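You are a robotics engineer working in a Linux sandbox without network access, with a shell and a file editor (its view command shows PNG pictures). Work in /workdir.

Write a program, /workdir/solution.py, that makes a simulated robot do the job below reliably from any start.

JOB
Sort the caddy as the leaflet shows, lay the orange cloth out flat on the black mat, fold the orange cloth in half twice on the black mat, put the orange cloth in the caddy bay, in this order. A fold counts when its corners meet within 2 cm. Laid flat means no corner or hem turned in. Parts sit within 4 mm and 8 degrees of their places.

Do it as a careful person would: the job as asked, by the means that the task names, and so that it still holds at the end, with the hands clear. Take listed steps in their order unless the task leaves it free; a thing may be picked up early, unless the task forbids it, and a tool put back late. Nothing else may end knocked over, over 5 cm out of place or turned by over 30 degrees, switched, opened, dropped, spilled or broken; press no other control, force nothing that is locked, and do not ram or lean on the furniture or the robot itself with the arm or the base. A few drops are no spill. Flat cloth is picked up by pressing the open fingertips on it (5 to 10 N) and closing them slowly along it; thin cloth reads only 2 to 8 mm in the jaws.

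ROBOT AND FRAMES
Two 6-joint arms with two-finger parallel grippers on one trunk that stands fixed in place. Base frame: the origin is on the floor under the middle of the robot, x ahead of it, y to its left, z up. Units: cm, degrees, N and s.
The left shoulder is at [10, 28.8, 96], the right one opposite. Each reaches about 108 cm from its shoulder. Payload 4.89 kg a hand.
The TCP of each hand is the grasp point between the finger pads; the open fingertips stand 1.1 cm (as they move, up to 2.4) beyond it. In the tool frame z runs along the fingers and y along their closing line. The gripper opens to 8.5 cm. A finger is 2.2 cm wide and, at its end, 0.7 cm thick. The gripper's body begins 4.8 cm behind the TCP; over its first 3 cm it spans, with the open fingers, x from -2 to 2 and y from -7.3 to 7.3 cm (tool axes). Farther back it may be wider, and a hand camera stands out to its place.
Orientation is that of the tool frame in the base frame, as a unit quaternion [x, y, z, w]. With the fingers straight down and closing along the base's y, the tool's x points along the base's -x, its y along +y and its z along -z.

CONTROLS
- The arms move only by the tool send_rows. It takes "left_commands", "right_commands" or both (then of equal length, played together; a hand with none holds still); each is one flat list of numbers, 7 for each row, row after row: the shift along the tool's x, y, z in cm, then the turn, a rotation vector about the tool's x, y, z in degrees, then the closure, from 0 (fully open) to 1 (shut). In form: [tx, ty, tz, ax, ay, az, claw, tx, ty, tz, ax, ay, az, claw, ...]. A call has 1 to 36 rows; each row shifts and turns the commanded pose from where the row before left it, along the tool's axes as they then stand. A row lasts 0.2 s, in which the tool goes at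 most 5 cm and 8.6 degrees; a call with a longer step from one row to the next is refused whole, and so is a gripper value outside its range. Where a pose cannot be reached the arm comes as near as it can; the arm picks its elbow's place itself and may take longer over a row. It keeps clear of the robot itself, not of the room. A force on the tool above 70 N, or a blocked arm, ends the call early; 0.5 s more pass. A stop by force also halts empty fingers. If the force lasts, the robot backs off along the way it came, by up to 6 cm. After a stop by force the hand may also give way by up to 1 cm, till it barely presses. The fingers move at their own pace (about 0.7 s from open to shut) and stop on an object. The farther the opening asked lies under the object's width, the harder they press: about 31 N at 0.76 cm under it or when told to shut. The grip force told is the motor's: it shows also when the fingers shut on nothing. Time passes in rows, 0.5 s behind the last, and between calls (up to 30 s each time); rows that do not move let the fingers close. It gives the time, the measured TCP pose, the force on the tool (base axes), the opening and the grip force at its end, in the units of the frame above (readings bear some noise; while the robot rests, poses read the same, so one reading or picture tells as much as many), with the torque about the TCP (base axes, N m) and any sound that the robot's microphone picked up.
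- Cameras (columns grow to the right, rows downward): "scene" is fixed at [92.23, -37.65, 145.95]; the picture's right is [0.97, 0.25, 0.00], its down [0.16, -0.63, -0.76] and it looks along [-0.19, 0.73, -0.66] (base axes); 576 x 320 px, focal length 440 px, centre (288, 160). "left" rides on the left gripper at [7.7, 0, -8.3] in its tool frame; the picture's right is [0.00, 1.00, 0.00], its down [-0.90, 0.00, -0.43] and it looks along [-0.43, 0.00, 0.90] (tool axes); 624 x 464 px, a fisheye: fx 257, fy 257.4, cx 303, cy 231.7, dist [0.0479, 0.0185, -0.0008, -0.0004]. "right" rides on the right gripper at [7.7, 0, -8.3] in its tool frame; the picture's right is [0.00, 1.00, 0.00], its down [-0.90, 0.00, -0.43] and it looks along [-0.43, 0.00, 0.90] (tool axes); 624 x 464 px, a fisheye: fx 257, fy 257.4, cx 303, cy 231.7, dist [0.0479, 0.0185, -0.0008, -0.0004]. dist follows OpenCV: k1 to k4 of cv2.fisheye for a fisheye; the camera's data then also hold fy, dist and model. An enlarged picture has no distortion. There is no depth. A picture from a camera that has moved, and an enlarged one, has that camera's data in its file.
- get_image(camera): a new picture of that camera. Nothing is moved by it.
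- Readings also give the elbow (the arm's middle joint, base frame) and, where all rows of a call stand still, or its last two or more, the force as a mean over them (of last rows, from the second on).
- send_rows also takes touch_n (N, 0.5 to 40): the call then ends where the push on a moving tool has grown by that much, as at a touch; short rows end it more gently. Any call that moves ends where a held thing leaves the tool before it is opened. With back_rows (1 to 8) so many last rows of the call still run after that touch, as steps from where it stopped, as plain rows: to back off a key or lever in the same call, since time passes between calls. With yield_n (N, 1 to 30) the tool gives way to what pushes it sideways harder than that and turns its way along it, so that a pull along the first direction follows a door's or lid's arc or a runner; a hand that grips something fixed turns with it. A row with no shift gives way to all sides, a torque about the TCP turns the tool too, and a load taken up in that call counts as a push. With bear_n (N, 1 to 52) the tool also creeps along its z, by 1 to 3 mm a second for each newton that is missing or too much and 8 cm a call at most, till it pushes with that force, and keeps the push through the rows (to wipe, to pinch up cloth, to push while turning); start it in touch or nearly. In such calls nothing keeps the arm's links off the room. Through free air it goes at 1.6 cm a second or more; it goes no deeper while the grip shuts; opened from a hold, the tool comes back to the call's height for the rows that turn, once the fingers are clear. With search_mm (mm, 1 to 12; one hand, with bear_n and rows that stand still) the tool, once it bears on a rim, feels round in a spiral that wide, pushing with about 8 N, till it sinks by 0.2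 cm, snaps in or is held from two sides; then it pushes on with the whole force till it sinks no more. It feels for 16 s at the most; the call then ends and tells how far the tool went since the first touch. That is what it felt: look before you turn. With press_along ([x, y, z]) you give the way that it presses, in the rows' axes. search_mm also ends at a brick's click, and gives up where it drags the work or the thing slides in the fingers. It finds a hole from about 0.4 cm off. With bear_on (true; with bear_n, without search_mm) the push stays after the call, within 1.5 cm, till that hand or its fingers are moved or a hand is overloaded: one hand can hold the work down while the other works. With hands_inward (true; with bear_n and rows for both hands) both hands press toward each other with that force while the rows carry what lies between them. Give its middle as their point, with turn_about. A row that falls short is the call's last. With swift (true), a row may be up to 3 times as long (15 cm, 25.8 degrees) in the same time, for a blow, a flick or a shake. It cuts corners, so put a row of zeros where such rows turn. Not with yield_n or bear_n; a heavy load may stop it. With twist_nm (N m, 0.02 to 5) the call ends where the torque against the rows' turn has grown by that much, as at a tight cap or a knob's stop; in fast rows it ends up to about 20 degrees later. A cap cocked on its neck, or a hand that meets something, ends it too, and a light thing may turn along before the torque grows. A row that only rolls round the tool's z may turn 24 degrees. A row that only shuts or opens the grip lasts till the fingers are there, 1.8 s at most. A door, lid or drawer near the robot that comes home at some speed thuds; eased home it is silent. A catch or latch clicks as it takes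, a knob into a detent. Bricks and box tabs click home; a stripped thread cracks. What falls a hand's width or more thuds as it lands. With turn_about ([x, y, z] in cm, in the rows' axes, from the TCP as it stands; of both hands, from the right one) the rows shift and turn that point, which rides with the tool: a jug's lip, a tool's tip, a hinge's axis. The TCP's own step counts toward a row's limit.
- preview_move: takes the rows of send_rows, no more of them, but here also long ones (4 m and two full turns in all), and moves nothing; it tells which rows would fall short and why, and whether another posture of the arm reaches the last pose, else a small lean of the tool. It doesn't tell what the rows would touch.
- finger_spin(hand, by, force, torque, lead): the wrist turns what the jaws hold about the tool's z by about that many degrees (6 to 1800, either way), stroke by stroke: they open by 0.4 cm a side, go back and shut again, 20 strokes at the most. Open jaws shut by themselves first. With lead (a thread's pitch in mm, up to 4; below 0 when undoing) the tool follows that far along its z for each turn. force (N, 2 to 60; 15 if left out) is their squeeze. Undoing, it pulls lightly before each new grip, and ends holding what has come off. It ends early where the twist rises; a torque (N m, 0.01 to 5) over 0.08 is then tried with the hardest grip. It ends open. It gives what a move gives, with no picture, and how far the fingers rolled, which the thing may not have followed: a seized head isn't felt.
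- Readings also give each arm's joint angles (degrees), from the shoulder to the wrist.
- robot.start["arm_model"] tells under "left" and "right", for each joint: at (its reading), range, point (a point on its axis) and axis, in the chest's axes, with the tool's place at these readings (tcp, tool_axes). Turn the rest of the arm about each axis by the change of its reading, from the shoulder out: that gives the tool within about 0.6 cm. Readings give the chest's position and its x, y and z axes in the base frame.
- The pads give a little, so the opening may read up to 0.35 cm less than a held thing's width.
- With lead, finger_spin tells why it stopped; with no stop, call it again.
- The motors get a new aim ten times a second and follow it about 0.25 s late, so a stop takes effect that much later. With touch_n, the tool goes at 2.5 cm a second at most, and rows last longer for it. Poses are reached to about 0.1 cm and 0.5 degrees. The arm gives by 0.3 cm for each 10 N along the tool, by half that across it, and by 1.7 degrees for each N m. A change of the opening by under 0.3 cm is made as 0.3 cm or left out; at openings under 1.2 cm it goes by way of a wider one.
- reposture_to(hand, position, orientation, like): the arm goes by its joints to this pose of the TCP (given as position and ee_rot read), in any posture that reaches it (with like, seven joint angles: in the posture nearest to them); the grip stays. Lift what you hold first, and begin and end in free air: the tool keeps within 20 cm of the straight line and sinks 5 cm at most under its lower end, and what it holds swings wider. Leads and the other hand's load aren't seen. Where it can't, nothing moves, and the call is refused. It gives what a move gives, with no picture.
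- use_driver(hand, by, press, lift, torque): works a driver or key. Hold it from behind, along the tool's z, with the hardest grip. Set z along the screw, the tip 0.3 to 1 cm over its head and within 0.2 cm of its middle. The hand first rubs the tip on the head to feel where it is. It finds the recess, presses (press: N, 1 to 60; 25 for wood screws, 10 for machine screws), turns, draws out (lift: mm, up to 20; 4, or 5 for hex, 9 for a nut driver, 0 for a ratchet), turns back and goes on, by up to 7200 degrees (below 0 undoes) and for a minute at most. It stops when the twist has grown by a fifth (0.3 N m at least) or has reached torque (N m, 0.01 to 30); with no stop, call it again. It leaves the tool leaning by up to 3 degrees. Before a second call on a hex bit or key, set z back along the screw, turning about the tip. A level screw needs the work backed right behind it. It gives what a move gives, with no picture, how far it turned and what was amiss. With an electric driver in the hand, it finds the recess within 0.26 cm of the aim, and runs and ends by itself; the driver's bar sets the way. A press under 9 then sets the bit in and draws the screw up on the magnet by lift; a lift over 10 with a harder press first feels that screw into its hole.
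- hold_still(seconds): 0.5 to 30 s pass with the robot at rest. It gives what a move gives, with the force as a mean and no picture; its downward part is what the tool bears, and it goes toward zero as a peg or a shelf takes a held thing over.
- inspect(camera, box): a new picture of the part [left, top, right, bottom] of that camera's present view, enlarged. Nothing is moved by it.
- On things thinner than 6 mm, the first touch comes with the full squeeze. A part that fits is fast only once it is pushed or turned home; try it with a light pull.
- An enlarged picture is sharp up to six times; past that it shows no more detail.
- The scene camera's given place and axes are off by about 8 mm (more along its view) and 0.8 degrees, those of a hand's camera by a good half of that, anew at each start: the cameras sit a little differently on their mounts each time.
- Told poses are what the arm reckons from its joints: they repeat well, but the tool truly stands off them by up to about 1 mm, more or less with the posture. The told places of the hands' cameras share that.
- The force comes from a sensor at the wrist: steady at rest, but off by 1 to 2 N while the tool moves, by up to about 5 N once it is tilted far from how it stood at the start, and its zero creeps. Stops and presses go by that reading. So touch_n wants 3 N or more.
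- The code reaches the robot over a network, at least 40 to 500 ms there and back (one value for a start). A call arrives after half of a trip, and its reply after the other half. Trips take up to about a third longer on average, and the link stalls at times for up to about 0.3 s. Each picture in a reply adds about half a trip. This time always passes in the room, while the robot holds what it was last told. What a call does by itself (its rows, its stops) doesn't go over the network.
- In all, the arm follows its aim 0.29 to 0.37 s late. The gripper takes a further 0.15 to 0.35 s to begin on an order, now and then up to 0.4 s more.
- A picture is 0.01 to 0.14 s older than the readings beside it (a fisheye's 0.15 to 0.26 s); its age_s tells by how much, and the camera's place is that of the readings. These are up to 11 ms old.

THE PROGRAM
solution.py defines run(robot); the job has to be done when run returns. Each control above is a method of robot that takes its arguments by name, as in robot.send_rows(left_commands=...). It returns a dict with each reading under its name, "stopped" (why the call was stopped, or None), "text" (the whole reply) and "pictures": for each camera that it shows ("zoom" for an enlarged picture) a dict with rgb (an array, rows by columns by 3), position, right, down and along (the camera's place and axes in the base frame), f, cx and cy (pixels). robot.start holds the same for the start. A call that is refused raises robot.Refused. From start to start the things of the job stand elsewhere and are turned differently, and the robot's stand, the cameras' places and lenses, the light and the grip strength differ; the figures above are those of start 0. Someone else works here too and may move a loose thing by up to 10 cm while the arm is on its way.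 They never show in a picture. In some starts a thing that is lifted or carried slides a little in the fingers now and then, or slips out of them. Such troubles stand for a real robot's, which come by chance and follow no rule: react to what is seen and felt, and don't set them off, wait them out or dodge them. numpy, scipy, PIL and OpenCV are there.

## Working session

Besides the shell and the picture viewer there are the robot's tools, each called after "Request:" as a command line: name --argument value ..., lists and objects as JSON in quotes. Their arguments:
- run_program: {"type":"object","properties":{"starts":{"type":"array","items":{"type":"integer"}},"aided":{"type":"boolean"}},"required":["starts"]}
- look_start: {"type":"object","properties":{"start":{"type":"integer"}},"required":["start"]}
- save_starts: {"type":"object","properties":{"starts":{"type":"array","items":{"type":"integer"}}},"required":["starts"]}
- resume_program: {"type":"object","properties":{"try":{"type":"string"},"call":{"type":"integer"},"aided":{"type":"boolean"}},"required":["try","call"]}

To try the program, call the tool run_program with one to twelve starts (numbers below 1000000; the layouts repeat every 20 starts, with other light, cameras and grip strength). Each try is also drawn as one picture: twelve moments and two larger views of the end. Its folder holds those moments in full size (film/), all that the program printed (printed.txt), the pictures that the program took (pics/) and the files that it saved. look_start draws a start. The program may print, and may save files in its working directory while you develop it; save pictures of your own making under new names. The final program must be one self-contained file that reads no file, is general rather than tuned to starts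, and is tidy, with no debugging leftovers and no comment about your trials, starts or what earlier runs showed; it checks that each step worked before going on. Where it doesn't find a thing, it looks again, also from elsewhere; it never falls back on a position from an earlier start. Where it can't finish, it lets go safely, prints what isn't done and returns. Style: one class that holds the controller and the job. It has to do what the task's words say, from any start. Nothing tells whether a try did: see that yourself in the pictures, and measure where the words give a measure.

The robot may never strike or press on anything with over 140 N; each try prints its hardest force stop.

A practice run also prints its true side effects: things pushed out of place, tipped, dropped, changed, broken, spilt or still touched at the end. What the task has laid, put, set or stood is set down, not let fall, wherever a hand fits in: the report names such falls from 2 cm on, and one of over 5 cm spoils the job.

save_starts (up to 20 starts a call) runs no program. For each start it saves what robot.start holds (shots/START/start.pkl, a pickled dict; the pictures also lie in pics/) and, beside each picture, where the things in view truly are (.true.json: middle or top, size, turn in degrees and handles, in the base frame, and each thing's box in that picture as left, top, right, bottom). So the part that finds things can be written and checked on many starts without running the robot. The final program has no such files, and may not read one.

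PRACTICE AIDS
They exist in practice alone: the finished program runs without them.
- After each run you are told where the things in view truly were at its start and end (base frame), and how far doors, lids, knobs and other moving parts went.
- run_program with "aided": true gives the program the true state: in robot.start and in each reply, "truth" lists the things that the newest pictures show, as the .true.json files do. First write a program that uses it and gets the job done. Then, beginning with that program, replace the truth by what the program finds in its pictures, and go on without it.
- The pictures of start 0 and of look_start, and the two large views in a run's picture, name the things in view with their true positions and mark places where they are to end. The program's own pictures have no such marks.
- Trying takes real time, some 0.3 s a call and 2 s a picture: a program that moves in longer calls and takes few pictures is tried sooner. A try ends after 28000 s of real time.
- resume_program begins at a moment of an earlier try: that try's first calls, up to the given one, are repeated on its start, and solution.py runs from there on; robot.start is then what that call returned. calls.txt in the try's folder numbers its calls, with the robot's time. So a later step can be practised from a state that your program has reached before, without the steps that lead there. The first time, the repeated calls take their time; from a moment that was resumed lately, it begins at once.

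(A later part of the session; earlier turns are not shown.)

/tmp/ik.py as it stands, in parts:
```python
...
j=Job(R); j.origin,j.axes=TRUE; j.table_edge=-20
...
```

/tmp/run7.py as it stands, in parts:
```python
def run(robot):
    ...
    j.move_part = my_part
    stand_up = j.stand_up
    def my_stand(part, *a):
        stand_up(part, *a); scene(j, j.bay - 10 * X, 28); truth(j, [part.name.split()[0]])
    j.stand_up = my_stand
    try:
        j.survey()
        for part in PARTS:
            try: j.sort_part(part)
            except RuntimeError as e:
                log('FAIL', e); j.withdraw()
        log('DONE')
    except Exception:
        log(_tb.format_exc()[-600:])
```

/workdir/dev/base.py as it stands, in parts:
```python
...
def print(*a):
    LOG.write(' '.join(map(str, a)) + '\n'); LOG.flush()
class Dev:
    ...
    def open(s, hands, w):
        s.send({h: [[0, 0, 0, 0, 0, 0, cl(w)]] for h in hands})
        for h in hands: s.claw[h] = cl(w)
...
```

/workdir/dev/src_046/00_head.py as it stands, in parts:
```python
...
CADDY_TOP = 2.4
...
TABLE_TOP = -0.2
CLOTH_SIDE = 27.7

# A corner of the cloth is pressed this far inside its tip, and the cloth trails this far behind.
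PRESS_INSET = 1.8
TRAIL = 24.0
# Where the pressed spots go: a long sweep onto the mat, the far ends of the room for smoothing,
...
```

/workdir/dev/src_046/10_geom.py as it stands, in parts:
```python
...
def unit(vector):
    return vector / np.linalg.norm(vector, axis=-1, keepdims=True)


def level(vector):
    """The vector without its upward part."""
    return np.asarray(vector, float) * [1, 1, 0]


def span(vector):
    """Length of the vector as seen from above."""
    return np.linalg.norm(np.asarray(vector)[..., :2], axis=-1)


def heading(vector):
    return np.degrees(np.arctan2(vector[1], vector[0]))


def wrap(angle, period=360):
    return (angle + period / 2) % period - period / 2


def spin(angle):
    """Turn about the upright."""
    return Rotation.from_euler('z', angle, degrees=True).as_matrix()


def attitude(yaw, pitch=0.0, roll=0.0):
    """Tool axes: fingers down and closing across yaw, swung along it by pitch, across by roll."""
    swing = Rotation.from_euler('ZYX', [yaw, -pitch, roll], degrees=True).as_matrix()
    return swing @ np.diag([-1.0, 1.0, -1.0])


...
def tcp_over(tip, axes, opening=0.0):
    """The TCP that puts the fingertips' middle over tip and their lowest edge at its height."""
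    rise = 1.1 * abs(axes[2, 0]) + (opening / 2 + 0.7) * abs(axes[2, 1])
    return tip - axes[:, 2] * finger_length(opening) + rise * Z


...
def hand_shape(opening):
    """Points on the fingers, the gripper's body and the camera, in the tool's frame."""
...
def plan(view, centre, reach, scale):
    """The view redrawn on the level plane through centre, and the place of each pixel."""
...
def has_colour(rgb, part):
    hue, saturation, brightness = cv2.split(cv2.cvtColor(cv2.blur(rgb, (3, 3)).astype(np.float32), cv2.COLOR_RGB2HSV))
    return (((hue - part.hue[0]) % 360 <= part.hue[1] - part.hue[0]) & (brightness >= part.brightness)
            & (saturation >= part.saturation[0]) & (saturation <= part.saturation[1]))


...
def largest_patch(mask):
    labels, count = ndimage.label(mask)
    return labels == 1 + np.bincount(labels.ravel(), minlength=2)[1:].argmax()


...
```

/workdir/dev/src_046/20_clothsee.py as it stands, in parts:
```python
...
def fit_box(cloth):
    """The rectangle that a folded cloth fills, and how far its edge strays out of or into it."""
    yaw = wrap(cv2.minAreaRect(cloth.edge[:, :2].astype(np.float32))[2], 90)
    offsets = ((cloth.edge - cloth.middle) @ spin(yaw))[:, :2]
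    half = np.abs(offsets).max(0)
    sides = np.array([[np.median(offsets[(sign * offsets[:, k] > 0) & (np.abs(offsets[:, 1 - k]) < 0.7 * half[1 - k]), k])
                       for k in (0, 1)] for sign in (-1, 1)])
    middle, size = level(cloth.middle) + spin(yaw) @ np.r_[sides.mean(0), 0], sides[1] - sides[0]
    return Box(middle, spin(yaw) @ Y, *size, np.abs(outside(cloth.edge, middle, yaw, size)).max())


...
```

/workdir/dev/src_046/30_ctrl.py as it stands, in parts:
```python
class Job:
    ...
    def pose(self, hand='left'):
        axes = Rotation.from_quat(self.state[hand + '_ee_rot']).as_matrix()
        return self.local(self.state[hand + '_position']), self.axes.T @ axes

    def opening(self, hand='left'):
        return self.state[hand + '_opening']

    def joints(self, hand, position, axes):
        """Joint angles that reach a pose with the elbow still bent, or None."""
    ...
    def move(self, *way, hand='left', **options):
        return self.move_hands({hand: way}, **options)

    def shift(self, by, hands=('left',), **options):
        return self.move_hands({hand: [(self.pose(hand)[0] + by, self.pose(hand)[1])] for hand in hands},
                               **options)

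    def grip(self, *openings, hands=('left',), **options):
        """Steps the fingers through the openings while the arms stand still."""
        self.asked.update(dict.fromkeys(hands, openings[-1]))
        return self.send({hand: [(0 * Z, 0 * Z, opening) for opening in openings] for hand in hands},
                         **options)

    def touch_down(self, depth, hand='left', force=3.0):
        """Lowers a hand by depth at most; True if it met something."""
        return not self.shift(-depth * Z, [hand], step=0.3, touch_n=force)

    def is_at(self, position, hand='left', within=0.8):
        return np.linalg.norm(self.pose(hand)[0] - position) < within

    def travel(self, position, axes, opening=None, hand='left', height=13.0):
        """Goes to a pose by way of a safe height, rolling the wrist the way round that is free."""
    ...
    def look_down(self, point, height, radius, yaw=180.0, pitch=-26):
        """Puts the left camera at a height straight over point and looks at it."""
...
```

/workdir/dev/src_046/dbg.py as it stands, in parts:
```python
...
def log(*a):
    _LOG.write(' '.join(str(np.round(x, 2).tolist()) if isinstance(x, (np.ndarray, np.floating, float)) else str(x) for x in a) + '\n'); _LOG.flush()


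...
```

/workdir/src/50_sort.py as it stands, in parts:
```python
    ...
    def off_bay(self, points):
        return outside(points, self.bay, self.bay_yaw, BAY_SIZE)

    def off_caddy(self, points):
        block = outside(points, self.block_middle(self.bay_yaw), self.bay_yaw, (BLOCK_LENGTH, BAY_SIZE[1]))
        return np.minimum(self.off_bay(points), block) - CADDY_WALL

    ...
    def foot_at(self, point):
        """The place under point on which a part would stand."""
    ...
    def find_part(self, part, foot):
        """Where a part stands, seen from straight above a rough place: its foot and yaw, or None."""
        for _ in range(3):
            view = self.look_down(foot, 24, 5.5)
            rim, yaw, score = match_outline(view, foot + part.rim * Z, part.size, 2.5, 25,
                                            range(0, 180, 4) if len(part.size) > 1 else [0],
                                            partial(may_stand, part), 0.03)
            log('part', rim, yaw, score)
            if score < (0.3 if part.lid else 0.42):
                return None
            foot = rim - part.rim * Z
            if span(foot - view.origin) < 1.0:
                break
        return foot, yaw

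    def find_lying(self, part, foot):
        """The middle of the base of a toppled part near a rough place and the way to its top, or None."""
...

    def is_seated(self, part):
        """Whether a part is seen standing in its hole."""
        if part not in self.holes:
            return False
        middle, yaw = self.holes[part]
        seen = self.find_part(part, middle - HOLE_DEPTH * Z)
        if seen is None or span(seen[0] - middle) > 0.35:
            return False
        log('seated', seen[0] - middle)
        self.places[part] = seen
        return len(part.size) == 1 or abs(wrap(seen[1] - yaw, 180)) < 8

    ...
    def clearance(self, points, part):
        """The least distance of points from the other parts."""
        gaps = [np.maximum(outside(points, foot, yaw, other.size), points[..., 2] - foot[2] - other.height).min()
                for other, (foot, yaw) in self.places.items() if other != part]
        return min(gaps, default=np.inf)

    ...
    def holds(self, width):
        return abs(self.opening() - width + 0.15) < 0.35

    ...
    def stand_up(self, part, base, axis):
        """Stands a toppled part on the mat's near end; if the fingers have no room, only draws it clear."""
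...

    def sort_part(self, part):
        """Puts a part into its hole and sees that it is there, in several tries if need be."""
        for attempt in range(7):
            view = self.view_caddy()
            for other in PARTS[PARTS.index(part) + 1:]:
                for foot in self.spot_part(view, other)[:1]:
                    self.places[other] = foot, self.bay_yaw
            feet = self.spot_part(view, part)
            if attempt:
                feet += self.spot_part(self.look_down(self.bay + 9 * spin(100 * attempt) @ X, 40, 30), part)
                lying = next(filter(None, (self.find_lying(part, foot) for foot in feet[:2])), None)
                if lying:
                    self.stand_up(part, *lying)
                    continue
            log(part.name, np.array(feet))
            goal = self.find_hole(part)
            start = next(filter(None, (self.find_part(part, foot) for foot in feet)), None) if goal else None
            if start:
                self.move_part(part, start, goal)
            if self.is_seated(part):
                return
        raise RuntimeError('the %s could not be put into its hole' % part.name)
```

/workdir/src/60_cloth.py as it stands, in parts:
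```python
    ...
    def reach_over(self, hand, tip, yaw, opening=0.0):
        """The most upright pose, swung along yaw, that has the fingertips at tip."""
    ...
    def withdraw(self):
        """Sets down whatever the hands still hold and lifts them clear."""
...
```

```bash
cd /workdir; cat src/60_cloth.py; diff dev/src_046/50_sort.py src/50_sort.py | head -30; diff dev/src_046/60_cloth.py src/60_cloth.py; diff dev/src_046/30_ctrl.py src/30_ctrl.py
```

```text
    # ------------------------------------------------------------ handling cloth

    def see_cloth(self):
        """The cloth as it looks from straight above."""
        def on_caddy(places):
            return self.off_caddy(places) < 1

        guesses = [self.cloth_place, level(self.bay) + 18 * Y, 0 * Z, -25 * X, level(self.bay), 50 * X + 10 * Y]
        for point in (guess for guess in guesses if guess is not None):
            for _ in range(3):
                view = self.look_down(point, 42, 25, pitch=-8)
                cloth = read_cloth(view, self.foot_at(point)[2] * Z + point + 0.15 * Z, on_caddy)
                if cloth is None:
                    break
                self.cloth_place = level(cloth.middle)
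                if np.abs(level(cloth.edge) - point).max() < 22:
                    truth(self, ['cloth'])
                    log('     cloth area', cloth.area / CLOTH_SIDE ** 2, cloth.middle, 'corners', *['%s:%.1f' % (c.place[:2].round(1).tolist(), c.flaw) for c in cloth.corners], 't', self.state['time_s'], 'wall', int(_tm.time()) % 10000)
                    return cloth
                point = self.cloth_place
        raise RuntimeError('the orange cloth was not found')

    def reach_over(self, hand, tip, yaw, opening=0.0):
        """The most upright pose, swung along yaw, that has the fingertips at tip."""
        for pitch in range(0, 41, 4) if hand == 'right' else (0, 10, -10, 20, -20):
            axes = attitude(yaw, pitch)
            position = tcp_over(tip, axes, opening)
            if self.joints(hand, position, axes) is not None:
                return position, axes
        raise RuntimeError('the cloth is out of reach')

    def set_on(self, spots, opening):
        """Sets the fingertips on the spots {hand: (place, yaw)}."""
        for hand, (place, yaw) in sorted(spots.items()):
            self.travel(*self.reach_over(hand, self.foot_at(place) + 1.8 * Z, yaw, opening), opening, hand, height=10)
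        for hand in spots:
            self.touch_down(3, hand)

    def pinch(self, spots, width=5.0):
        """Pinches the cloth up at the spots; True if each hand then holds some."""
        for force in (7, 9):
            self.set_on(spots, width)
            self.grip(*[width] * 4, hands=spots, bear_n=force)
            self.grip(*np.arange(width - 0.7, 1.5, -0.7), 0, 0, hands=spots, bear_n=force)
            self.grip(0, hands=spots)
            self.shift(0.8 * Z, spots, step=0.4)
            self.grip(0, hands=spots)
            log('  pinch', *[(h, self.pose(h)[0].round(1).tolist(), self.opening(h)) for h in spots])
            spots = {hand: spot for hand, spot in spots.items() if self.opening(hand) < 0.12}
            if not spots:
                return True
        return False

    def carry(self, ways, step=2.0):
        """Takes the shut fingertips through the ways {hand: [(tip, yaw)]}."""
        return self.move_hands({hand: [self.reach_over(hand, *stop) for stop in way] for hand, way in ways.items()},
                               step=step)

    def let_go(self, hands, opening):
        self.grip(opening, hands=hands)
        self.shift(5 * Z, hands, step=1.5)
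        if 'right' in hands:
            self.park()

    def slide(self, spot, yaw, way, opening=0.0, force=4):
        """Presses on a spot of the cloth and slides it through the way [(place, turn)]."""
        half_turn = way[-1][1] / 2
        self.set_on({'left': (spot, wrap(yaw + half_turn - 90, 180) + 90 - half_turn)}, opening)
        self.grip(*[opening] * 3, bear_n=force)
        position, axes = self.pose()
        self.move(*((position + level(place - spot), spin(turn) @ axes) for place, turn in way),
                  step=1.3, turn=5, bear_n=force)
        self.shift(5 * Z, step=1.5)

    # ------------------------------------------------------------ laying the cloth out

    def drag(self, corner, places):
        """Draws the cloth by a corner through the places; what trails behind is pulled smooth."""
        ways = trail(corner, places)
        turns = np.cumsum(wrap(np.diff([heading(way) for way in (corner.inward, *ways)])))
        self.slide(press_spot(corner), heading(corner.inward), list(zip(places, turns)))
        self.cloth_place = places[-1] + (CLOTH_SIDE / np.sqrt(2) - PRESS_INSET) * ways[-1]

    def fetch(self, cloth):
        """Draws the cloth toward the mat by its foremost far corner, only a little way if that is crumpled."""
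        corner = max(cloth.corners, key=lambda corner: corner.place[1] - corner.place[0] / 2)
        log('flank' if corner.flaw > 2.4 else 'sweep', corner.place)
        way = SWEEP[SWEEP[:, 0] < corner.place[0] - 3]
        self.drag(corner, way if corner.flaw < 2.4 and len(way) else [press_spot(corner) - 10 * X])

    def smooth(self, cloth, pulls):
        """Pulls the corner that promises most; pulls counts those made toward each station."""
        def merit(corner, station):
            stroke = room_toward(corner, STATIONS[station]) - press_spot(corner)
            outward = -stroke @ corner.inward
            facing = -corner.inward @ unit(STATIONS[station] - STATIONS.mean(0))
            if facing < 0.5 or outward < max(2, 0.3 * span(stroke)):
                return -np.inf
            return min(outward, 12) - 2.5 * corner.flaw - 4 * pulls[station]

        options = [option for option in itertools.product(cloth.corners, range(4)) if merit(*option) > -np.inf]
        if not options:
            return False
        corner, station = max(options, key=lambda option: merit(*option))
        log('pull', station, corner.place, merit(corner, station))
        self.drag(corner, [room_toward(corner, STATIONS[station])])
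        pulls[station] += 1
        return True

    def hang_out(self, near, far):
        """Hangs the cloth by a side hem, so that what is turned in falls out, and lays it down again."""
        along, side = unit(far.place - near.place), -np.sign(near.inward[0])
        inset = 1.7 * side * np.cross(Z, along)
        log('hang', near.place, far.place, side)
        spots = {'right': (level(near.place + inset + 1.2 * along), heading(along)),
                 'left': (level(far.place + inset - 1.2 * along), heading(along))}
        if self.pinch(spots):
            half = span(spots['left'][0] - spots['right'][0]) / 2 * Y
            self.cloth_place = SQUARE.mean(0)
            for stops in (((5, 15), (-6, 29), (-20, 29)), ((-16, 25), (-2, 20), (6, 10), (10, 4), (11.5, 0.6))):
                self.carry({hand: [(self.cloth_place + end + side * x * X + z * Z, 90) for x, z in stops]
                            for hand, end in (('right', -half), ('left', half))}, step=1.7)
            for hand in HANDS:
                self.touch_down(2, hand)
            self.grip(0, 0, *np.linspace(1.5, 5, 6), 5, 5, hands=HANDS, bear_n=5)
        self.let_go(HANDS, 5)

    def shake_out(self, cloth):
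        """Lifts the cloth by its best corner till it hangs free, and lays it trailing on the mat."""
        corner = min(cloth.corners, key=lambda corner: corner.flaw)
        tip, yaw = level(corner.place + 2.5 * corner.inward), wrap(heading(corner.inward) - 90, 180) + 90
        log('shake out')
        if self.pinch({'left': (tip, yaw)}):
            self.carry({'left': [(tip + 15 * Z, yaw), (tip / 2 + 39 * Z, yaw), (14 * X + 12 * Y + 39 * Z, 135)]})
            self.carry({'left': [(np.array(stop), 135) for stop in ((12, 11, 34), (0, 0, 20), (-14, -12, 1))]})
            self.cloth_place = 0 * Z
        self.let_go(['left'], 5)

    def centre(self, square):
        """Draws the flat cloth toward its place by the corner that can lead the way."""
        strokes = SQUARE - [press_spot(corner) for corner in square]
        index = np.argmax([span(stroke) - stroke @ corner.inward for corner, stroke in zip(square, strokes)])
        log('centre', index)
        self.drag(square[index], SQUARE[[index]])

    def stretch(self, square):
        """Takes the shear out of the flat cloth by drawing the ends of its shorter diagonal apart."""
        corners = {'right': square[1], 'left': square[3]}
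        each = np.clip(1.1 * shear(square), 0.6, 1.4)
        log('stretch', square[1].place, each)
        self.set_on({hand: (press_spot(corner), 90) for hand, corner in corners.items()}, 0)
        self.grip(0, 0, 0, hands=HANDS, bear_n=4)
        self.move_hands({hand: [(self.pose(hand)[0] - each * corner.inward, self.pose(hand)[1])]
                         for hand, corner in corners.items()}, step=0.2, bear_n=4)
        log('  forces', self.state['left_contact_force'], self.state['right_contact_force'])
        self.let_go(HANDS, 0)

    def lay_flat(self, cloth):
        """Works on the cloth till it lies flat and square on the mat; returns it and its corners."""
        pulls, best, stalled, stretches = np.zeros(4), 0, 0, 0
        for _ in range(VAR.get('tries', 40)):
            square = find_square(cloth)
            stalled = 0 if square or cloth.area > 1.03 * best else stalled + 1
            best = max(best, cloth.area)
            hem = find_side_hem(cloth) if stalled > 2 else None
            if square and is_centred(cloth, square):
                if shear(square) < 0.25 + 0.4 * stretches:
                    return cloth, square
                self.stretch(square)
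                stretches += 1
            elif square:
                self.centre(square)
            elif hem and (hem[0].place[1] > -12 or abs(hem[0].place[0]) > 18):
                log('bring', hem[0].place)
                self.drag(hem[0], SQUARE[[int(hem[0].inward[0] < 0)]])
            elif hem:
                self.hang_out(*hem)
                pulls, best = 0 * pulls, 0
            elif self.off_caddy(cloth.middle) < 0 or stalled > 6:
                self.shake_out(cloth)
                pulls, best = 0 * pulls, 0
            elif cloth.middle[0] > MAT_SIZE[0] / 2 or not self.smooth(cloth, pulls):
                self.fetch(cloth)
            cloth = self.see_cloth()
        raise RuntimeError('the cloth would not lie flat')

    # ------------------------------------------------------------ folding

    def fold_once(self, cloth, square):
        """Lifts the cloth along its middle, so that its halves hang together, and lays it over."""
        log('  shear', shear(square))
        spots = {}
        for hand, (a, b) in (('right', square[:2]), ('left', square[2:])):
            middle, inward = (a.place + b.place) / 2, np.cross(Z, unit(b.place - a.place))
            nearest = cloth.edge[span(cloth.edge - middle).argmin()]
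            spots[hand] = (level(middle + ((nearest - middle) @ inward + 1.2) * inward),
                           wrap(heading(inward) - 90, 180) + 90)
        if self.pinch(spots):
            across = np.cross(unit(spots['left'][0] - spots['right'][0]), Z)
            for stops in (((0, 15), (-7, 17), (-15, 14.5)), ((-11, 11.5), (1, 10.2), (5.5, 6.5), (9, 3), (11, 0.6))):
                self.carry({hand: [(place + side * across + height * Z, yaw) for side, height in stops]
                            for hand, (place, yaw) in spots.items()}, step=1.7)
                log('  fold 1', self.opening('right'), self.opening('left'))
        self.let_go(HANDS, 3)

    def edge_pose(self, tip, pitch, opening=0.0, yaw=0.0):
        """The pose that points away from the robot, pitched down, with the lower fingertip at tip."""
        axes = attitude(yaw, 0, 90 - pitch)
        return tip + axes[:, 1] * opening / 2 - axes[:, 2] * finger_length(opening), axes, opening

    def overhang(self, box, by):
        """Turns the folded cloth square and slides it till its back end overhangs the table.

        Returns the cloth as it then lies, or None if that did not work.
        """
        inset = min(box.length / 2 + 1, 11)
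        spot = box.middle + (inset - box.length / 2) * box.along
        goal = np.array([np.clip(spot[0], -6, 6), self.table_edge - by + inset, 0])
        turn = wrap(90 - heading(box.along))
        self.slide(spot, -turn, [(spot, turn / 2), (spot, turn), (goal, turn)], 7, force=5)
        self.cloth_place = goal + (box.length / 2 - inset) * Y
        cloth = self.see_cloth()
        moved = fit_box(cloth)
        out = self.table_edge - (moved.middle + (moved.length / 2 - box.length) * moved.along)[1]
        log('overhang', out, *moved)
        return cloth if abs(out - by) < 1 and abs(moved.length - box.length) < 1.5 and moved.along[1] > 0.98 else None

    def take_overhang(self, x, pitch):
        """Scoops up the end that stands out over the table's edge, bends it up by pitch and grips all its layers.

        Returns where the fingertips then are, or None if they are empty.
        """
        edge = np.array([x, self.table_edge, 0])
        self.travel(*self.edge_pose(edge - 4 * Y + 16 * Z, 90, 5))
        self.move(self.edge_pose(edge - 7 * Y + 9 * Z, 18, 5),
                  *(self.edge_pose(edge - out * Y - 3.8 * Z, 18, 5) for out in (5.25, 0.25)))
        lip, tip = edge - 0.55 * Y + 0.3 * Z, edge - 0.4 * Y + 1.1 * Z
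        self.move(self.edge_pose(lip, 18, 5), step=1)
        position, axes, _ = self.edge_pose(tip, pitch)
        self.move(self.edge_pose(lip, pitch, 4), self.edge_pose(lip, pitch, 3), (position, axes, 2.4))
        self.grip(0)
        log('  edge grip', self.opening(), self.state['left_contact_force'])
        if self.opening() > 0.12:
            return tip
        self.release_edge(tip, pitch, 3)
        return None

    def release_edge(self, tip, pitch, opening, yaw=0.0):
        """Opens the fingers and draws them back off the cloth's end."""
        position, axes, _ = self.edge_pose(tip, pitch, opening, yaw)
        if pitch > 90:
            position = self.pose()[0] + 0.3 * Z
        self.move((position, axes, opening))
        self.grip(opening)
        log('  released', self.state['left_contact_force'])
        position = position - 5 * axes[:, 2]
        self.move((position, axes), (position + 10 * Z, axes), step=1.5)

    def fold_again(self, strip):
        """Folds the near end of the strip over onto its far end."""
        box = fit_box(strip)
        length = (box_corner(strip, box, -1, 1) - box_corner(strip, box, -1, -1)) @ box.along
        log('strip', *box, length)
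        strip = self.overhang(box, 2.2)
        if strip is None:
            return
        box = fit_box(strip)
        near = level(box_corner(strip, box, -1, 1)) - length * box.along
        tip = self.take_overhang(near[0] + 5.5, 18)
        if tip is None:
            return
        stroke = (length - 2 * (tip - near) @ box.along + 0.7) * box.along
        arc = ((0.08, 4.1, 35), (0.25, 8.1, 60), (0.5, 9.6, 85), (0.75, 7.1, 110), (0.92, 3.9, 125), (1, 1.7, 135))
        self.move(*(self.edge_pose(level(tip) + share * stroke + height * Z, pitch) for share, height, pitch in arc),
                  step=1.5)
        log('  fold 2', self.opening())
        self.release_edge(tip + stroke, 135, 2)
        self.cloth_place, self.open_end = box.middle + length / 4 * box.along, box.along

    def stow(self, packet):
        """Lifts the folded cloth by its open end, so that no layer can shift, and lays it into the bay."""
        self.view_caddy()
        box = fit_box(packet)
        length = box.length
        packet = self.overhang(box._replace(along=-np.sign(box.along @ self.open_end) * box.along), 3.0)
        self.open_end = -Y
        if packet is None:
            return
        box = fit_box(packet)
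        aside = 2.5
        tip = self.take_overhang(box.middle[0] + aside, 38)
        if tip is None:
            return
        hanging = (box.middle - tip) @ box.along + box.length / 2
        yaw = wrap(self.bay_yaw, 90)
        along = spin(yaw) @ Y
        far = level(self.bay) + BAY_FLOOR * Z + spin(yaw) @ [aside, length / 2 + 0.9, 0]
        height = hanging + CADDY_TOP + 2
        lift = ((0, 3.8, 38), (3.5, 9.8, 55), (9.5, height - 0.7, 80), (12, height, 90))
        self.move(*(self.edge_pose(level(tip) + ahead * Y + up * Z, pitch) for ahead, up, pitch in lift), step=1.5)
        self.move(self.edge_pose(level(far) + height * Z, 90, yaw=yaw), step=1.5)
        log('  over bay', self.opening(), hanging)
        arc = ((90, 0.8, 90), (75, 0.1, 85), (55, 0, 72), (35, 0, 60), (20, 0, 50), (9, 0, 42))
        for slope, slack, pitch in arc:
            tip = far + (hanging + slack) * (np.sin(np.radians(slope)) * Z - np.cos(np.radians(slope)) * along)
            self.move(self.edge_pose(tip, pitch, yaw=yaw), step=1.2)
        log('  in bay', self.state['left_contact_force'])
        self.release_edge(tip, pitch, 3, yaw)
        self.cloth_place = level(self.bay)

    # ------------------------------------------------------------ the job

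    def sort_caddy(self):
        for part in PARTS:
            self.sort_part(part)
            truth(self)
        for part in PARTS[:-1]:
            if not self.is_seated(part):
                log('UNSEATED', part.name)
                self.sort_part(part)
        self.steps_done = 1

    def fold_and_stow(self):
        """Takes the cloth from the state that it is seen in to the next, till it lies in the bay."""
        folds = 0
        for _ in range(12):
            cloth = self.see_cloth()
            in_bay = self.off_bay(cloth.middle) < 0
            log('state', folds, *fit_box(cloth))
            if folds == 2 and is_folded(cloth, CLOTH_SIDE / 2, 1.5 if in_bay else 1):
                self.steps_done = 3
                if self.off_bay(cloth.edge).max() < 0:
                    return
                if in_bay:
                    self.slide(level(cloth.middle), 90, [(level(self.bay), 0)], 7, force=5)
                else:
                    self.stow(cloth)
            elif folds and is_folded(cloth, CLOTH_SIDE):
                self.fold_again(cloth)
                folds = 2
            else:
                self.steps_done = 1
                cloth, square = self.lay_flat(cloth)
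                self.steps_done = 2
                self.fold_once(cloth, square)
                folds = 1
        raise RuntimeError('the cloth could not be folded and stowed')

    def withdraw(self):
        """Sets down whatever the hands still hold and lifts them clear."""
        for hand in HANDS:
            if self.asked[hand] == 0 and self.opening(hand) > 0.12:
                self.touch_down(self.pose(hand)[0][2] - 2.5, hand)
        for hand in HANDS:
            self.grip(min(self.opening(hand) + 2, FULL_OPENING), hands=[hand])
            position, axes = self.pose(hand)
            if position[2] < 20:
                position = position - 5 * axes[:, 2]
                self.move((position, axes), (position + 12 * Z, axes), hand=hand, step=1.5)

    def run(self):
        try:
            self.survey()
            self.sort_caddy()
            self.fold_and_stow()
        except (RuntimeError, self.robot.Refused) as trouble:
            log(_tb.format_exc()[-400:])
            print('Stopped: %s. Not done: %s.' % (trouble, ', '.join(STEPS[self.steps_done:])))
            self.withdraw()
        else:
            log('DONE')
            print('The caddy is sorted, and the folded cloth lies in its bay.')
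115a116,139
>     def find_lying(self, part, foot):
>         """The middle of the base of a toppled part near a rough place and the way to its top, or None."""
>         if part.lid:
>             return None
>         for _ in range(2):
>             outline_height = part.size[-1] / 2 * len(part.size)
>             rgb, places = plan(self.look_down(foot, 24, 7), foot + outline_height * Z, 6.5, 16)
>             mask = ndimage.binary_closing(has_colour(rgb, part), iterations=3)
>             patch = places[largest_patch(ndimage.binary_opening(mask, iterations=3))]
>             if len(patch) < 600:
>                 return None
>             middle, size, yaw = cv2.minAreaRect(patch[:, :2].astype(np.float32))
>             foot = self.foot_at(np.r_[middle, 0])
>         log('lying?', foot, size, yaw)
>         if abs(min(size) - part.size[0]) > 0.5 or not part.rim - 0.3 < max(size) < part.height + 0.5:
>             return None
>         axis = spin(yaw) @ (X if size[0] > size[1] else Y)
>         along = (patch - foot) @ axis
>         if len(part.size) > 1:
>             axis *= np.sign(-axis[0])
>         elif np.sign(along[np.abs(along) > max(size) / 2 - 0.5]).sum() > 0:
>             axis = -axis
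>         return foot - max(size) / 2 * axis + part.size[-1] / 2 * Z, axis
> 
216a241,281
>     def stand_up(self, part, base, axis):
>         """Stands a toppled part on the mat's near end; if the fingers have no room, only draws it clear."""
>         width, floor = part.size[0], base - part.size[-1] / 2 * Z
>         options = []
```

```bash
cd /workdir; ls runs | tail -12; ls -d runs/047*; for d in runs/047*; do echo == $d; grep -n -E "lying\?|stand up|DROP|true (pink|purple)|took|stood|FAIL|STOP" $d/log.txt | cut -c1-170 | head -50; done
```

```text
046_start10
046_start11
046_start4
046_start5
046_start6
046_start7
046_start8
046_start9
047_start0
047_start1
047_start2
047_start3
runs/047_start0
runs/047_start1
runs/047_start2
runs/047_start3
== runs/047_start0
19:DROP yellow bottle [36.56, -0.11, 9.22]
30:lying? [32.26, -0.14, 0.5] (2.6875, 6.3125) 90.0
31:stand up [35.41, -0.14, 1.85] [-1.0, 0.0, 0.0] 5 0.48 [31.02, -0.14, 3.23]
32:  took 2.67 [0.05, 0.1, 0.05]
33:FAIL a place is out of reach
43:DROP blue bottle [37.03, 0.27, 10.05]
54:lying? [32.69, -0.87, 0.5] (3.2134146690368652, 7.469511985778809) 77.32
55:stand up [36.33, -1.69, 2.1] [-0.98, 0.22, 0.0] 7 0.6 [32.03, -0.72, 3.31]
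56:  took 3.16 [-0.03, -0.01, 0.98]
57:  stood 3.16 [-0.14, 0.04, -0.41]
60:  #121 STOP stopped in row 26 (left hand): the arm was blocked (arm near the robot
83:FAIL an arm did not reach its place
106:FAIL an arm did not reach its place
129:FAIL an arm did not reach its place
152:FAIL an arm did not reach its place
175:FAIL an arm did not reach its place
198:FAIL an arm did not reach its place
== runs/047_start1
19:DROP yellow bottle [36.23, -0.13, 9.22]
30:lying? [34.76, -0.19, 0.5] (3.3145627975463867, 3.3587567806243896) 45.0
33:lying? [34.83, -0.17, 0.5] (3.3587567806243896, 3.358757257461548) 45.0
58:DROP blue bottle [36.18, 0.21, 10.02]
69:lying? [31.08, 0.23, 0.5] (3.25, 7.5625) 90.0
70:stand up [34.86, 0.23, 2.1] [-1.0, 0.0, 0.0] 0 0 0
78:lying? [29.6, -1.21, 0.5] (3.25, 7.5625) 90.0
79:stand up [33.38, -1.21, 2.1] [-1.0, 0.0, 0.0] 9 0.39 [31.39, -1.21, 3.19]
80:  took 3.16 [0.12, -0.08, 0.13]
81:FAIL a place is out of reach
91:DROP white bottle [35.99, -5.85, 8.64]
126:DROP green bottle [36.36, -5.12, 10.55]
177:DROP pink eraser [36.38, -9.13, 10.09]
180:     true pink [33.56, -8.88, 2.11] -38.0 90
188:lying? [33.52, -8.82, 0.5] (1.662567377090454, 4.338089466094971) 86.63
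191:lying? [33.51, -8.83, 0.5] (1.6368763446807861, 4.319738864898682) 86.63
201:     true pink [33.13, -8.88, 3.81] 155.0 90
209:lying? [33.46, -9.3, 0.5] (1.646183729171753, 4.301560401916504) 87.71
212:lying? [33.47, -9.3, 0.5] (1.6704256534576416, 4.347790241241455) 87.61
221:     true pink [33.63, -9.37, 2.11] -39.0 90
229:lying? [33.66, -9.28, 0.5] (1.625, 4.25) 90.0
232:lying? [33.65, -9.31, 0.5] (4.249999046325684, 1.624999761581421) -0.0
240:  #452 STOP stopped in row 1 (left hand): the force on the tool passed its limit a
241:  #453 STOP stopped in row 1 (left hand): the held thing left the tool; the comman
244:     true pink [32.43, -8.87, 2.11] 60.0 90
252:lying? [32.35, -8.81, 0.5] (1.644118309020996, 4.338381767272949) 81.25
255:lying? [32.36, -8.81, 0.5] (1.644118309020996, 4.333629608154297) 81.25
263:  #495 STOP stopped in row 1 (left hand): the held thing left the tool; the comman
266:     true pink [33.42, -8.45, 2.11] -37.0 90
274:lying? [33.34, -8.41, 0.5] (1.6501421928405762, 4.2787251472473145) 88.7
277:lying? [33.33, -8.41, 0.5] (1.625, 4.3125) 90.0
286:     true pink [33.42, -8.45, 2.11] 40.0 90
294:lying? [33.32, -8.38, 0.5] (1.625, 4.3125) 90.0
297:lying? [33.37, -8.38, 0.5] (1.625, 4.3125) 90.0
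307:     true pink [32.92, -8.38, 3.81] -16.0 90
310:FAIL the pink eraser could not be put into its hole
320:DROP purple eraser [36.91, -10.63, 10.12]
323:     true purple [33.91, -10.79, 2.41] -36.0 90
331:lying? [33.88, -10.81, 0.5] (4.385377407073975, 2.0103752613067627) 3.01
334:lying? [33.88, -10.81, 0.5] (4.385703086853027, 2.0127882957458496) 3.27
346:     true purple [46.78, -8.57, 2.41] -129.0 90
== runs/047_start2
19:DROP yellow bottle [37.08, 0.03, 9.2]
30:lying? [33.08, 0.0, 0.5] (6.374999046325684, 2.749999523162842) 0.0
31:stand up [36.27, 0.0, 1.85] [-1.0, -0.0, -0.0] 4 0.4 [31.88, 0.0, 3.23]
32:  took 2.66 [0.0, 0.0, 0.14]
33:FAIL a place is out of reach
43:DROP blue bottle [37.0, 0.39, 9.97]
54:lying? [40.88, 2.06, 2.4] (7.695998668670654, 3.2370355129241943) 30.96
55:stand up [37.58, 0.08, 4.0] [0.86, 0.51, 0.0] 0 0 0
63:lying? [38.53, 0.75, 2.4] (7.665514945983887, 3.2774603366851807) 33.18
64:stand up [35.32, -1.35, 4.0] [0.84, 0.55, 0.0] 0 0 0
72:lying? [33.14, 0.38, 0.5] (7.783137798309326, 3.397538661956787) 33.69
73:stand up [36.38, 2.54, 2.1] [-0.83, -0.55, -0.0] 4 0.72 [31.72, -0.57, 3.19]
74:  took 3.17 [-0.13, -0.04, 0.03]
96:FAIL an arm did not reach its place
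97:  #157 STOP stopped in row 5 (left hand): the force on the tool passed its limit a
98:  #158 STOP stopped in row 1 (left hand): the force on the tool passed its limit a
121:FAIL an arm did not reach its place
122:  #159 STOP stopped in row 1 (left hand): the force on the tool passed its limit a
123:  #160 STOP stopped in row 1 (left hand): the force on the tool passed its limit a
124:  #161 STOP stopped in row 2 (left hand): the force on the tool passed its limit a
125:  #162 STOP stopped in row 2 (left hand): the force on the tool passed its limit a
148:FAIL an arm did not reach its place
171:FAIL an arm did not reach its place
194:FAIL an arm did not reach its place
217:FAIL an arm did not reach its place
== runs/047_start3
19:DROP yellow bottle [36.0, -0.01, 9.27]
30:lying? [35.89, -0.06, 0.5] (3.3125, 3.375) 90.0
33:lying? [35.95, -0.04, 0.5] (3.3125, 3.3125) 90.0
58:DROP blue bottle [36.94, 0.34, 9.98]
69:lying? [32.47, 0.26, 0.5] (3.25, 7.5625) 90.0
70:stand up [36.25, 0.26, 2.1] [-1.0, 0.0, 0.0] 0 0 0
78:lying? [30.63, -1.69, 0.5] (7.624999046325684, 3.249999523162842) -0.0
79:stand up [34.44, -1.69, 2.1] [-1.0, -0.0, -0.0] 3 0.73 [31.63, -1.69, 3.31]
80:  took 3.15 [-0.09, -0.02, 0.12]
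81:  stood 3.15 [-0.07, 0.07, -0.18]
84:  #163 STOP stopped in row 26 (left hand): the arm was blocked (arm near the robot
107:FAIL an arm did not reach its place
130:FAIL an arm did not reach its place
153:FAIL an arm did not reach its place
176:FAIL an arm did not reach its place
199:FAIL an arm did not reach its place
222:FAIL an arm did not reach its place
```

```bash
cd /workdir; sed -n 73,100p runs/047_start2/log.txt | cut -c1-260; echo; grep -h "^part" runs/047_start1/log.txt | tail -30; grep -h -A0 "^part" runs/043_start*/log.txt | awk '{print $NF}' | sort -n | awk '{a[NR]=$1} END {print a[1],a[int(NR*0.05)],a[int(NR*0.25)],a[int(NR/2)],a[NR]}'; cat /tmp/ik.py
```

```text
stand up [36.38, 2.54, 2.1] [-0.83, -0.55, -0.0] 4 0.72 [31.72, -0.57, 3.19]
  took 3.17 [-0.13, -0.04, 0.03]
[8.04, -16.67, 7.23] [8.59, -16.26, 16.91] time_s: 269.8
left_position: [61.21, 27.07, 90.99]
left_ee_rot: [0.692, 0.305, 0.605, -0.249]
left_contact_force: [-0.8, -1.2, -2.7]
left_wrist_torque: [0.19, -0.16, -0.03]
left_opening: 3.17
left_grip_force: 27.5
left_joint angles: [24.4, 50.9, 0.0, 112.1, 229.4, 158.9, -156.4]
left_elbow: [35.8, 27.71, 122.78]
left hand out of reach, approached as far as the arm can: row 1 (row 1: the arm would meet the robot's body; short by 1.8 cm and 1.0 degrees)
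right_position: [47.99, -21.97, 99.99]
right_ee_rot: [-0.174, 0.985, -0.001, 0.0]
right_contact_force: [0.0, 0.1, -0.1]
right_wrist_torque: [-0.03, -0.02, -0.01]
right_opening: 8.53
right_grip_force: 0.0
right_joint angles: [8.8, -2.7, 0.0, 114.0, 111.4, 90.1, -11.2]
right_elbow: [3.91, -41.61, 138.51]
left joints allow a turn about the tool's z of: [20.0, 0.0]
chest position: [0.01, 0.01, 96.0]
chest axes: [[1.0, 0.0, 0.0], [0.0, 1.0, 0.0], [0.0, 0.0, 1.0]]
FAIL an arm did not reach its place
  #157 STOP stopped in row 5 (left hand): the force on the tool passed its limit a
  #158 STOP stopped in row 1 (left hand): the force on the tool passed its limit a
[24.65, -5.93, 29.21] [6.48, -4.64, 44.45] time_s: 289.7
left_position: [67.92, 36.79, 118.53]

part [24.69, -0.38, 6.8] 0.0 0.86
part [40.58, 0.46, 6.7] 0.0 0.0
part [34.58, -6.09, 4.3] 0.0 0.92
part [46.77, -4.16, 4.2] 0.0 0.0
part [36.05, -5.89, 4.3] 0.0 0.93
part [46.81, -4.14, 4.2] -0.0 0.9
part [21.36, -6.07, 5.0] 0.0 0.83
part [40.55, -4.94, 4.9] 0.0 0.0
part [35.18, -5.19, 5.0] 0.0 0.85
part [40.55, -5.0, 4.9] 0.0 0.75
part [24.68, -11.78, 4.0] -0.0 0.58
part [40.63, -11.7, 3.9] -0.0 0.49
part [27.98, -6.08, 4.3] -0.0 0.88
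part [46.75, -12.91, 4.2] 0.0 0.0
part [33.09, -8.79, 4.3] 176.65 0.61
part [46.75, -12.93, 4.2] 0.0 0.0
part [33.87, -9.29, 4.3] 177.58 0.63
part [46.75, -12.95, 4.2] 0.0 0.0
part [34.09, -9.31, 4.3] -0.68 0.63
part [46.76, -12.91, 4.2] 0.0 0.0
part [31.93, -8.77, 4.3] 171.3 0.61
part [46.77, -12.95, 4.2] 0.0 0.0
part [32.93, -8.39, 4.3] -0.88 0.61
part [46.76, -12.95, 4.2] 0.0 0.0
part [32.94, -8.39, 4.3] -1.07 0.61
part [46.76, -12.95, 4.2] 0.0 0.0
part [31.26, -11.82, 4.3] -0.04 0.88
part [46.76, -8.55, 4.2] 0.0 0.0
part [34.08, -10.77, 4.3] 3.32 0.65
part [46.95, -8.55, 4.2] 0.01 0.61
-- -- -- -- 0.93
exec(open('/workdir/dev/off.py').read())
class R: start=pickle.load(open('/workdir/shots/0/start.pkl','rb'))
j=Job(R); j.origin,j.axes=TRUE; j.table_edge=-20
def P(h,t,y):
    try: return int(round(np.degrees(np.arccos(np.clip(-j.reach_over(h,np.array(t,float),y)[1][2,2],-1,1)))))
    except RuntimeError: return None
if __name__=='__main__':
    for y in (-14,-11.5):
        for z in (17,14,10,3): print(y,z,[P('right',(x,y,z),90) for x in (-20,-17,-14,-10,-5,0,5,12)])
    print([P('left',(x,11,10),90) for x in (-20,-17,-14,-10,-5,0,5,12)])
    for pitch in (90,70,60,50,40,30,20):
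        print(pitch,[None if a is None else a.round().astype(int).tolist() for a in [j.joints('left',*j.edge_pose(np.array([x,-10.5,1.7]),pitch)[:2]) for x in (28,31)]])
    for yaw in range(-180,181,45): 
        a=j.joints('left',np.array([4,0,3.]),attitude(yaw)); print(yaw,None if a is None else a.round())
```

```bash
cd /workdir; cat > /tmp/sc.py <<'E'
import glob,re,collections,numpy as np
S=collections.defaultdict(list)
for f in sorted(glob.glob('/workdir/runs/0[2-4]*/log.txt')):
    if '/047' in f: continue
    cur=None
    for l in open(f):
        m=re.match(r'(\w+ (bottle|pot|eraser)) \[',l)
        if m: cur=m.group(1)
        if l.startswith('part ') and cur:
            p=eval(l[5:l.index(']')+1]); s=float(l.split()[-1])
            near={'pink eraser':[(28,-6.1),(46.8,-12.9)],'purple eraser':[(31.3,-11.8),(46.8,-8.55)]}.get(cur)
            if near:
                for k,n in enumerate(near):
                    if np.hypot(p[0]-n[0],p[1]-n[1])<1 and s>0.3: S[cur,k].append((s,f.split('/')[3]))
for k,v in S.items():
    v.sort(); print(k,len(v),v[:6],v[len(v)//2])
E
python3 /tmp/sc.py
cat > /tmp/ik2.py <<'E'
exec(open('/tmp/ik.py').read().split("if __name__")[0])
for yaw in (-90,-120,-139,180,90):
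    print(yaw,[None if a is None else a.round().astype(int).tolist() for a in [j.joints('left',np.array([9,-8,3.]),attitude(yaw,p)) for p in (-55,-20,0,35)]])
print(j.arms['left']['range'])
E
python3 /tmp/ik2.py
```

```text
('pink eraser', 0) 42 [(0.87, '029_start3'), (0.87, '043_start35'), (0.88, '029_start1'), (0.88, '029_start10'), (0.88, '029_start12'), (0.88, '029_start13')] (0.88, '039_start25')
('pink eraser', 1) 42 [(0.85, '039_start26'), (0.86, '029_start1'), (0.86, '029_start12'), (0.86, '029_start13'), (0.86, '029_start2'), (0.86, '029_start3')] (0.86, '043_start35')
('purple eraser', 0) 43 [(0.85, '043_start35'), (0.86, '029_start1'), (0.86, '029_start13'), (0.86, '029_start15'), (0.86, '029_start2'), (0.86, '029_start3')] (0.86, '043_start32')
('purple eraser', 1) 42 [(0.82, '039_start28'), (0.82, '043_start35'), (0.83, '029_start13'), (0.83, '029_start2'), (0.83, '029_start3'), (0.83, '030_start10')] (0.84, '030_start6')
-90 [[12, 51, 114, 203, 133, -139], [2, 36, 111, 161, 104, -135], [-4, 35, 103, 138, 90, -139], [-11, 45, 83, 97, 71, -151]]
-120 [None, [-2, 35, 116, 170, 94, -168], [-4, 35, 103, 138, 90, -169], None]
-139 [None, None, None, None]
180 [[-22, 47, 125, 201, 41, 127], [-10, 34, 115, 160, 74, 126], [-4, 35, 103, 139, 90, 131], [5, 48, 77, 97, 112, 145]]
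90 [[-14, 55, 68, 72, 65, 19], [-8, 39, 92, 115, 78, 35], [-4, 35, 103, 138, 90, 41], [6, 40, 115, 178, 117, 46]]
[[-170.0, 170.0], [-95.0, 112.0], [0.0, 0.0], [2.0, 164.0], [-66.0, 273.0], [-170.0, 170.0], [-175.0, 175.0]]
```

```bash
cd /workdir; cat > /tmp/ed.py <<'E'
import re
p='/workdir/src/50_sort.py'; s=open(p).read()
def rep(a,b):
    global s
    assert s.count(a)==1,(s.count(a),a)
    s=s.replace(a,b)
rep("""                break
        return foot, yaw
""","""                break
        return (foot, yaw) if len(part.size) == 1 or score > 0.72 else None
""")
i=s.index('    def find_lying'); k=s.index('    def is_seated')
s=s[:i]+'''    def find_lying(self, part, foot):
        """A toppled part near a rough place: its base's middle, the way to its top and its width; or None."""
        if part.lid:
            return None
        width, thickness = part.size[0], part.size[-1]
        for _ in range(2):
            view = self.look_down(foot, 24, 7)
            rgb, places = plan(view, foot + thickness / 2 * len(part.size) * Z, 6.5, 16)
            mask = ndimage.binary_closing(has_colour(rgb, part), iterations=3)
            patch = places[largest_patch(ndimage.binary_opening(mask, iterations=3))]
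            if len(patch) < 600:
                return None
            middle, size, yaw = cv2.minAreaRect(patch[:, :2].astype(np.float32))
            foot = self.foot_at(np.r_[middle, 0])
        if min(size) < np.mean(part.size):
            size = np.multiply(size, 1 - (width - thickness) / (view.origin - patch[0])[2])
            width, thickness = thickness, width
        log('lying?', foot, np.array(size), yaw)
        if abs(min(size) - width) > 0.5 or not part.rim < max(size) < part.height + 0.5:
            return None
        axis = spin(yaw) @ (X if size[0] > size[1] else Y)
        along = (patch - foot) @ axis
        blunter_end = np.sign(along[np.abs(along) > max(size) / 2 - 0.5]).sum()
        axis *= np.copysign(1, -blunter_end if len(part.size) == 1 else axis[1])
        return foot - max(size) / 2 * axis + thickness / 2 * Z, axis, width

'''+s[k:]
i=s.index('    def stand_up'); k=s.index('    def sort_part')
s=s[:i]+'''    def stand_up(self, part, base, axis, width):
        """Lays a toppled part on the mat, where the hand has room to lean, or tips it upright there."""
        tipping = span(base - RIGHTING) < 5 and axis[1] > 0.8
        foot = self.foot_at(base + part.rim / 2 * axis)
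        leans = [(0, -55)] if tipping else itertools.product((0, 180), (0, -20))
        options = []
        for (about, pitch), share in itertools.product(leans, (0.4, 0.6, 0.8)):
            axes = attitude(heading(axis) + about, pitch)
            position = tcp_over(foot + (share - 0.5) * part.rim * axis + 0.25 * Z, axes, width)
            hand = position + hand_shape(width + 0.8) @ axes.T
            walls = np.max([-self.off_bay(hand), self.off_caddy(hand), hand[:, 2] - CADDY_TOP], axis=0).min()
            room = min(self.clearance(hand, part), walls, 0.5)
            if room > -0.2 and self.joints('left', position, axes) is not None:
                options.append((room - share / 10, position, axes))
        log('stand up', tipping, base, axis, len(options), *max(options, key=lambda option: option[0], default=[0, 0])[:2])
        if not options:
            return self.draw_clear(foot + 2 * (base - foot)[2] * Z)
        _, position, axes = max(options, key=lambda option: option[0])
        self.travel(position + 5 * Z, axes, width + 0.8)
        self.touch_down(5, force=5)
        self.grip(width - 0.8)
        self.grip(0)
        log('  took', self.opening(), self.pose()[0] - position)
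        if self.holds(width):
            turn = Rotation.from_euler('zx', [90 - heading(axis), 90 * tipping], degrees=True).as_matrix()
            end = RIGHTING + turn @ (self.pose()[0] - base) + (0 if tipping else (base - foot)[2]) * Z
            self.travel(end + 1.5 * Z, turn @ axes, height=16)
            self.touch_down(2.5)
            log('  stood', self.opening(), self.pose()[0] - end)
        self.grip(width + 1.2)
        self.back_off()

    def draw_clear(self, top):
        """Presses on the top of a lying part and draws it a little way toward the bay's middle."""
        way = unit(level(self.bay - top))
        position, axes = self.reach_over('left', top - 0.6 * way + Z, wrap(heading(way) - 90, 180) + 90)
        self.travel(position, axes, 0)
        if self.touch_down(1.8):
            self.move((self.pose()[0] + 3 * way, axes), step=0.3, bear_n=3)
        self.shift(3 * Z, step=0.5)

'''+s[k:]
rep('for attempt in range(7):','for attempt in range(9):')
open(p,'w').write(s)

p='/workdir/src/30_ctrl.py'; s=open(p).read()
rep('''    def is_at(''','''    def back_off(self, hand='left'):
        """Draws a hand back along its fingers and lifts it."""
        position, axes = self.pose(hand)
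        position = position - 5 * axes[:, 2]
        self.move((position, axes), (position + 10 * Z, axes), hand=hand, step=1.5)

    def is_at(''')
open(p,'w').write(s)

p='/workdir/src/60_cloth.py'; s=open(p).read()
rep('''            position, axes = self.pose(hand)
            if position[2] < 20:
                position = position - 5 * axes[:, 2]
                self.move((position, axes), (position + 12 * Z, axes), hand=hand, step=1.5)
''','''            if self.pose(hand)[0][2] < 20:
                self.back_off(hand)
''')
rep('''        position = position - 5 * axes[:, 2]
        self.move((position, axes), (position + 10 * Z, axes), step=1.5)
''','''        self.back_off()
''')
rep('''    sides = np.array([[np.median(offsets[(sign * offsets[:, k] > 0) & (np.abs(offsets[:, 1 - k]) < 0.7 * half[1 - k]), k])
                       for k in (0, 1)] for sign in (-1, 1)])
''','''    midway = np.abs(offsets) < 0.7 * half
    sides = np.array([[np.median(offsets[(sign * offsets[:, k] > 0) & midway[:, 1 - k], k]) for k in (0, 1)]
                      for sign in (-1, 1)])
''')
rep('"""Scoops up the end that stands out over the table\'s edge, bends it up by pitch and grips all its layers.','"""Scoops up the end that overhangs the table, bends it up by pitch and grips all its layers.')
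open(p,'w').write(s)

p='/workdir/src/00_head.py'; s=open(p).read()
rep('''CLOTH_SIDE = 27.7

''','''CLOTH_SIDE = 27.7

# The free place on the mat where a toppled part is stood up again.
RIGHTING = np.array([9, -10, 0])
''')
open(p,'w').write(s)
E
python3 /tmp/ed.py
python3 - <<'E'
s=open('/tmp/run7.py').read()
s=s.replace("""            try: j.sort_part(part)
            except RuntimeError as e:
                log('FAIL', e); j.withdraw()
""","""            try: j.sort_part(part)
            except RuntimeError as e:
                log('FAIL', e); j.withdraw()
                if 'could not be put' not in str(e): return
""")
open('/tmp/run7.py','w').write(s)
E
sh mk.sh /tmp/run7.py
```

```text
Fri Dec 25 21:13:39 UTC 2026Traceback (most recent call last):
  File "/tmp/ed.py", line 108, in <module>
    rep('''    sides = np.array([[np.median(offsets[(sign * offsets[:, k] > 0) & (np.abs(offsets[:, 1 - k]) < 0.7 * half[1 - k]), k])
    ~~~^^^^^^^^^^^^^^^^^^^^^^^^^^^^^^^^^^^^^^^^^^^^^^^^^^^^^^^^^^^^^^^^^^^^^^^^^^^^^^^^^^^^^^^^^^^^^^^^^^^^^^^^^^^^^^^^^^^^^^^^^^^^^^
                           for k in (0, 1)] for sign in (-1, 1)])
                           ^^^^^^^^^^^^^^^^^^^^^^^^^^^^^^^^^^^^^^
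    ...<2 lines>...
                          for sign in (-1, 1)])
                          ^^^^^^^^^^^^^^^^^^^^^
    ''')
    ^^^^
  File "/tmp/ed.py", line 5, in rep
    assert s.count(a)==1,(s.count(a),a)
           ^^^^^^^^^^^^^
AssertionError: (0, '    sides = np.array([[np.median(offsets[(sign * offsets[:, k] > 0) & (np.abs(offsets[:, 1 - k]) < 0.7 * half[1 - k]), k])\n                       for k in (0, 1)] for sign in (-1, 1)])\n')
```

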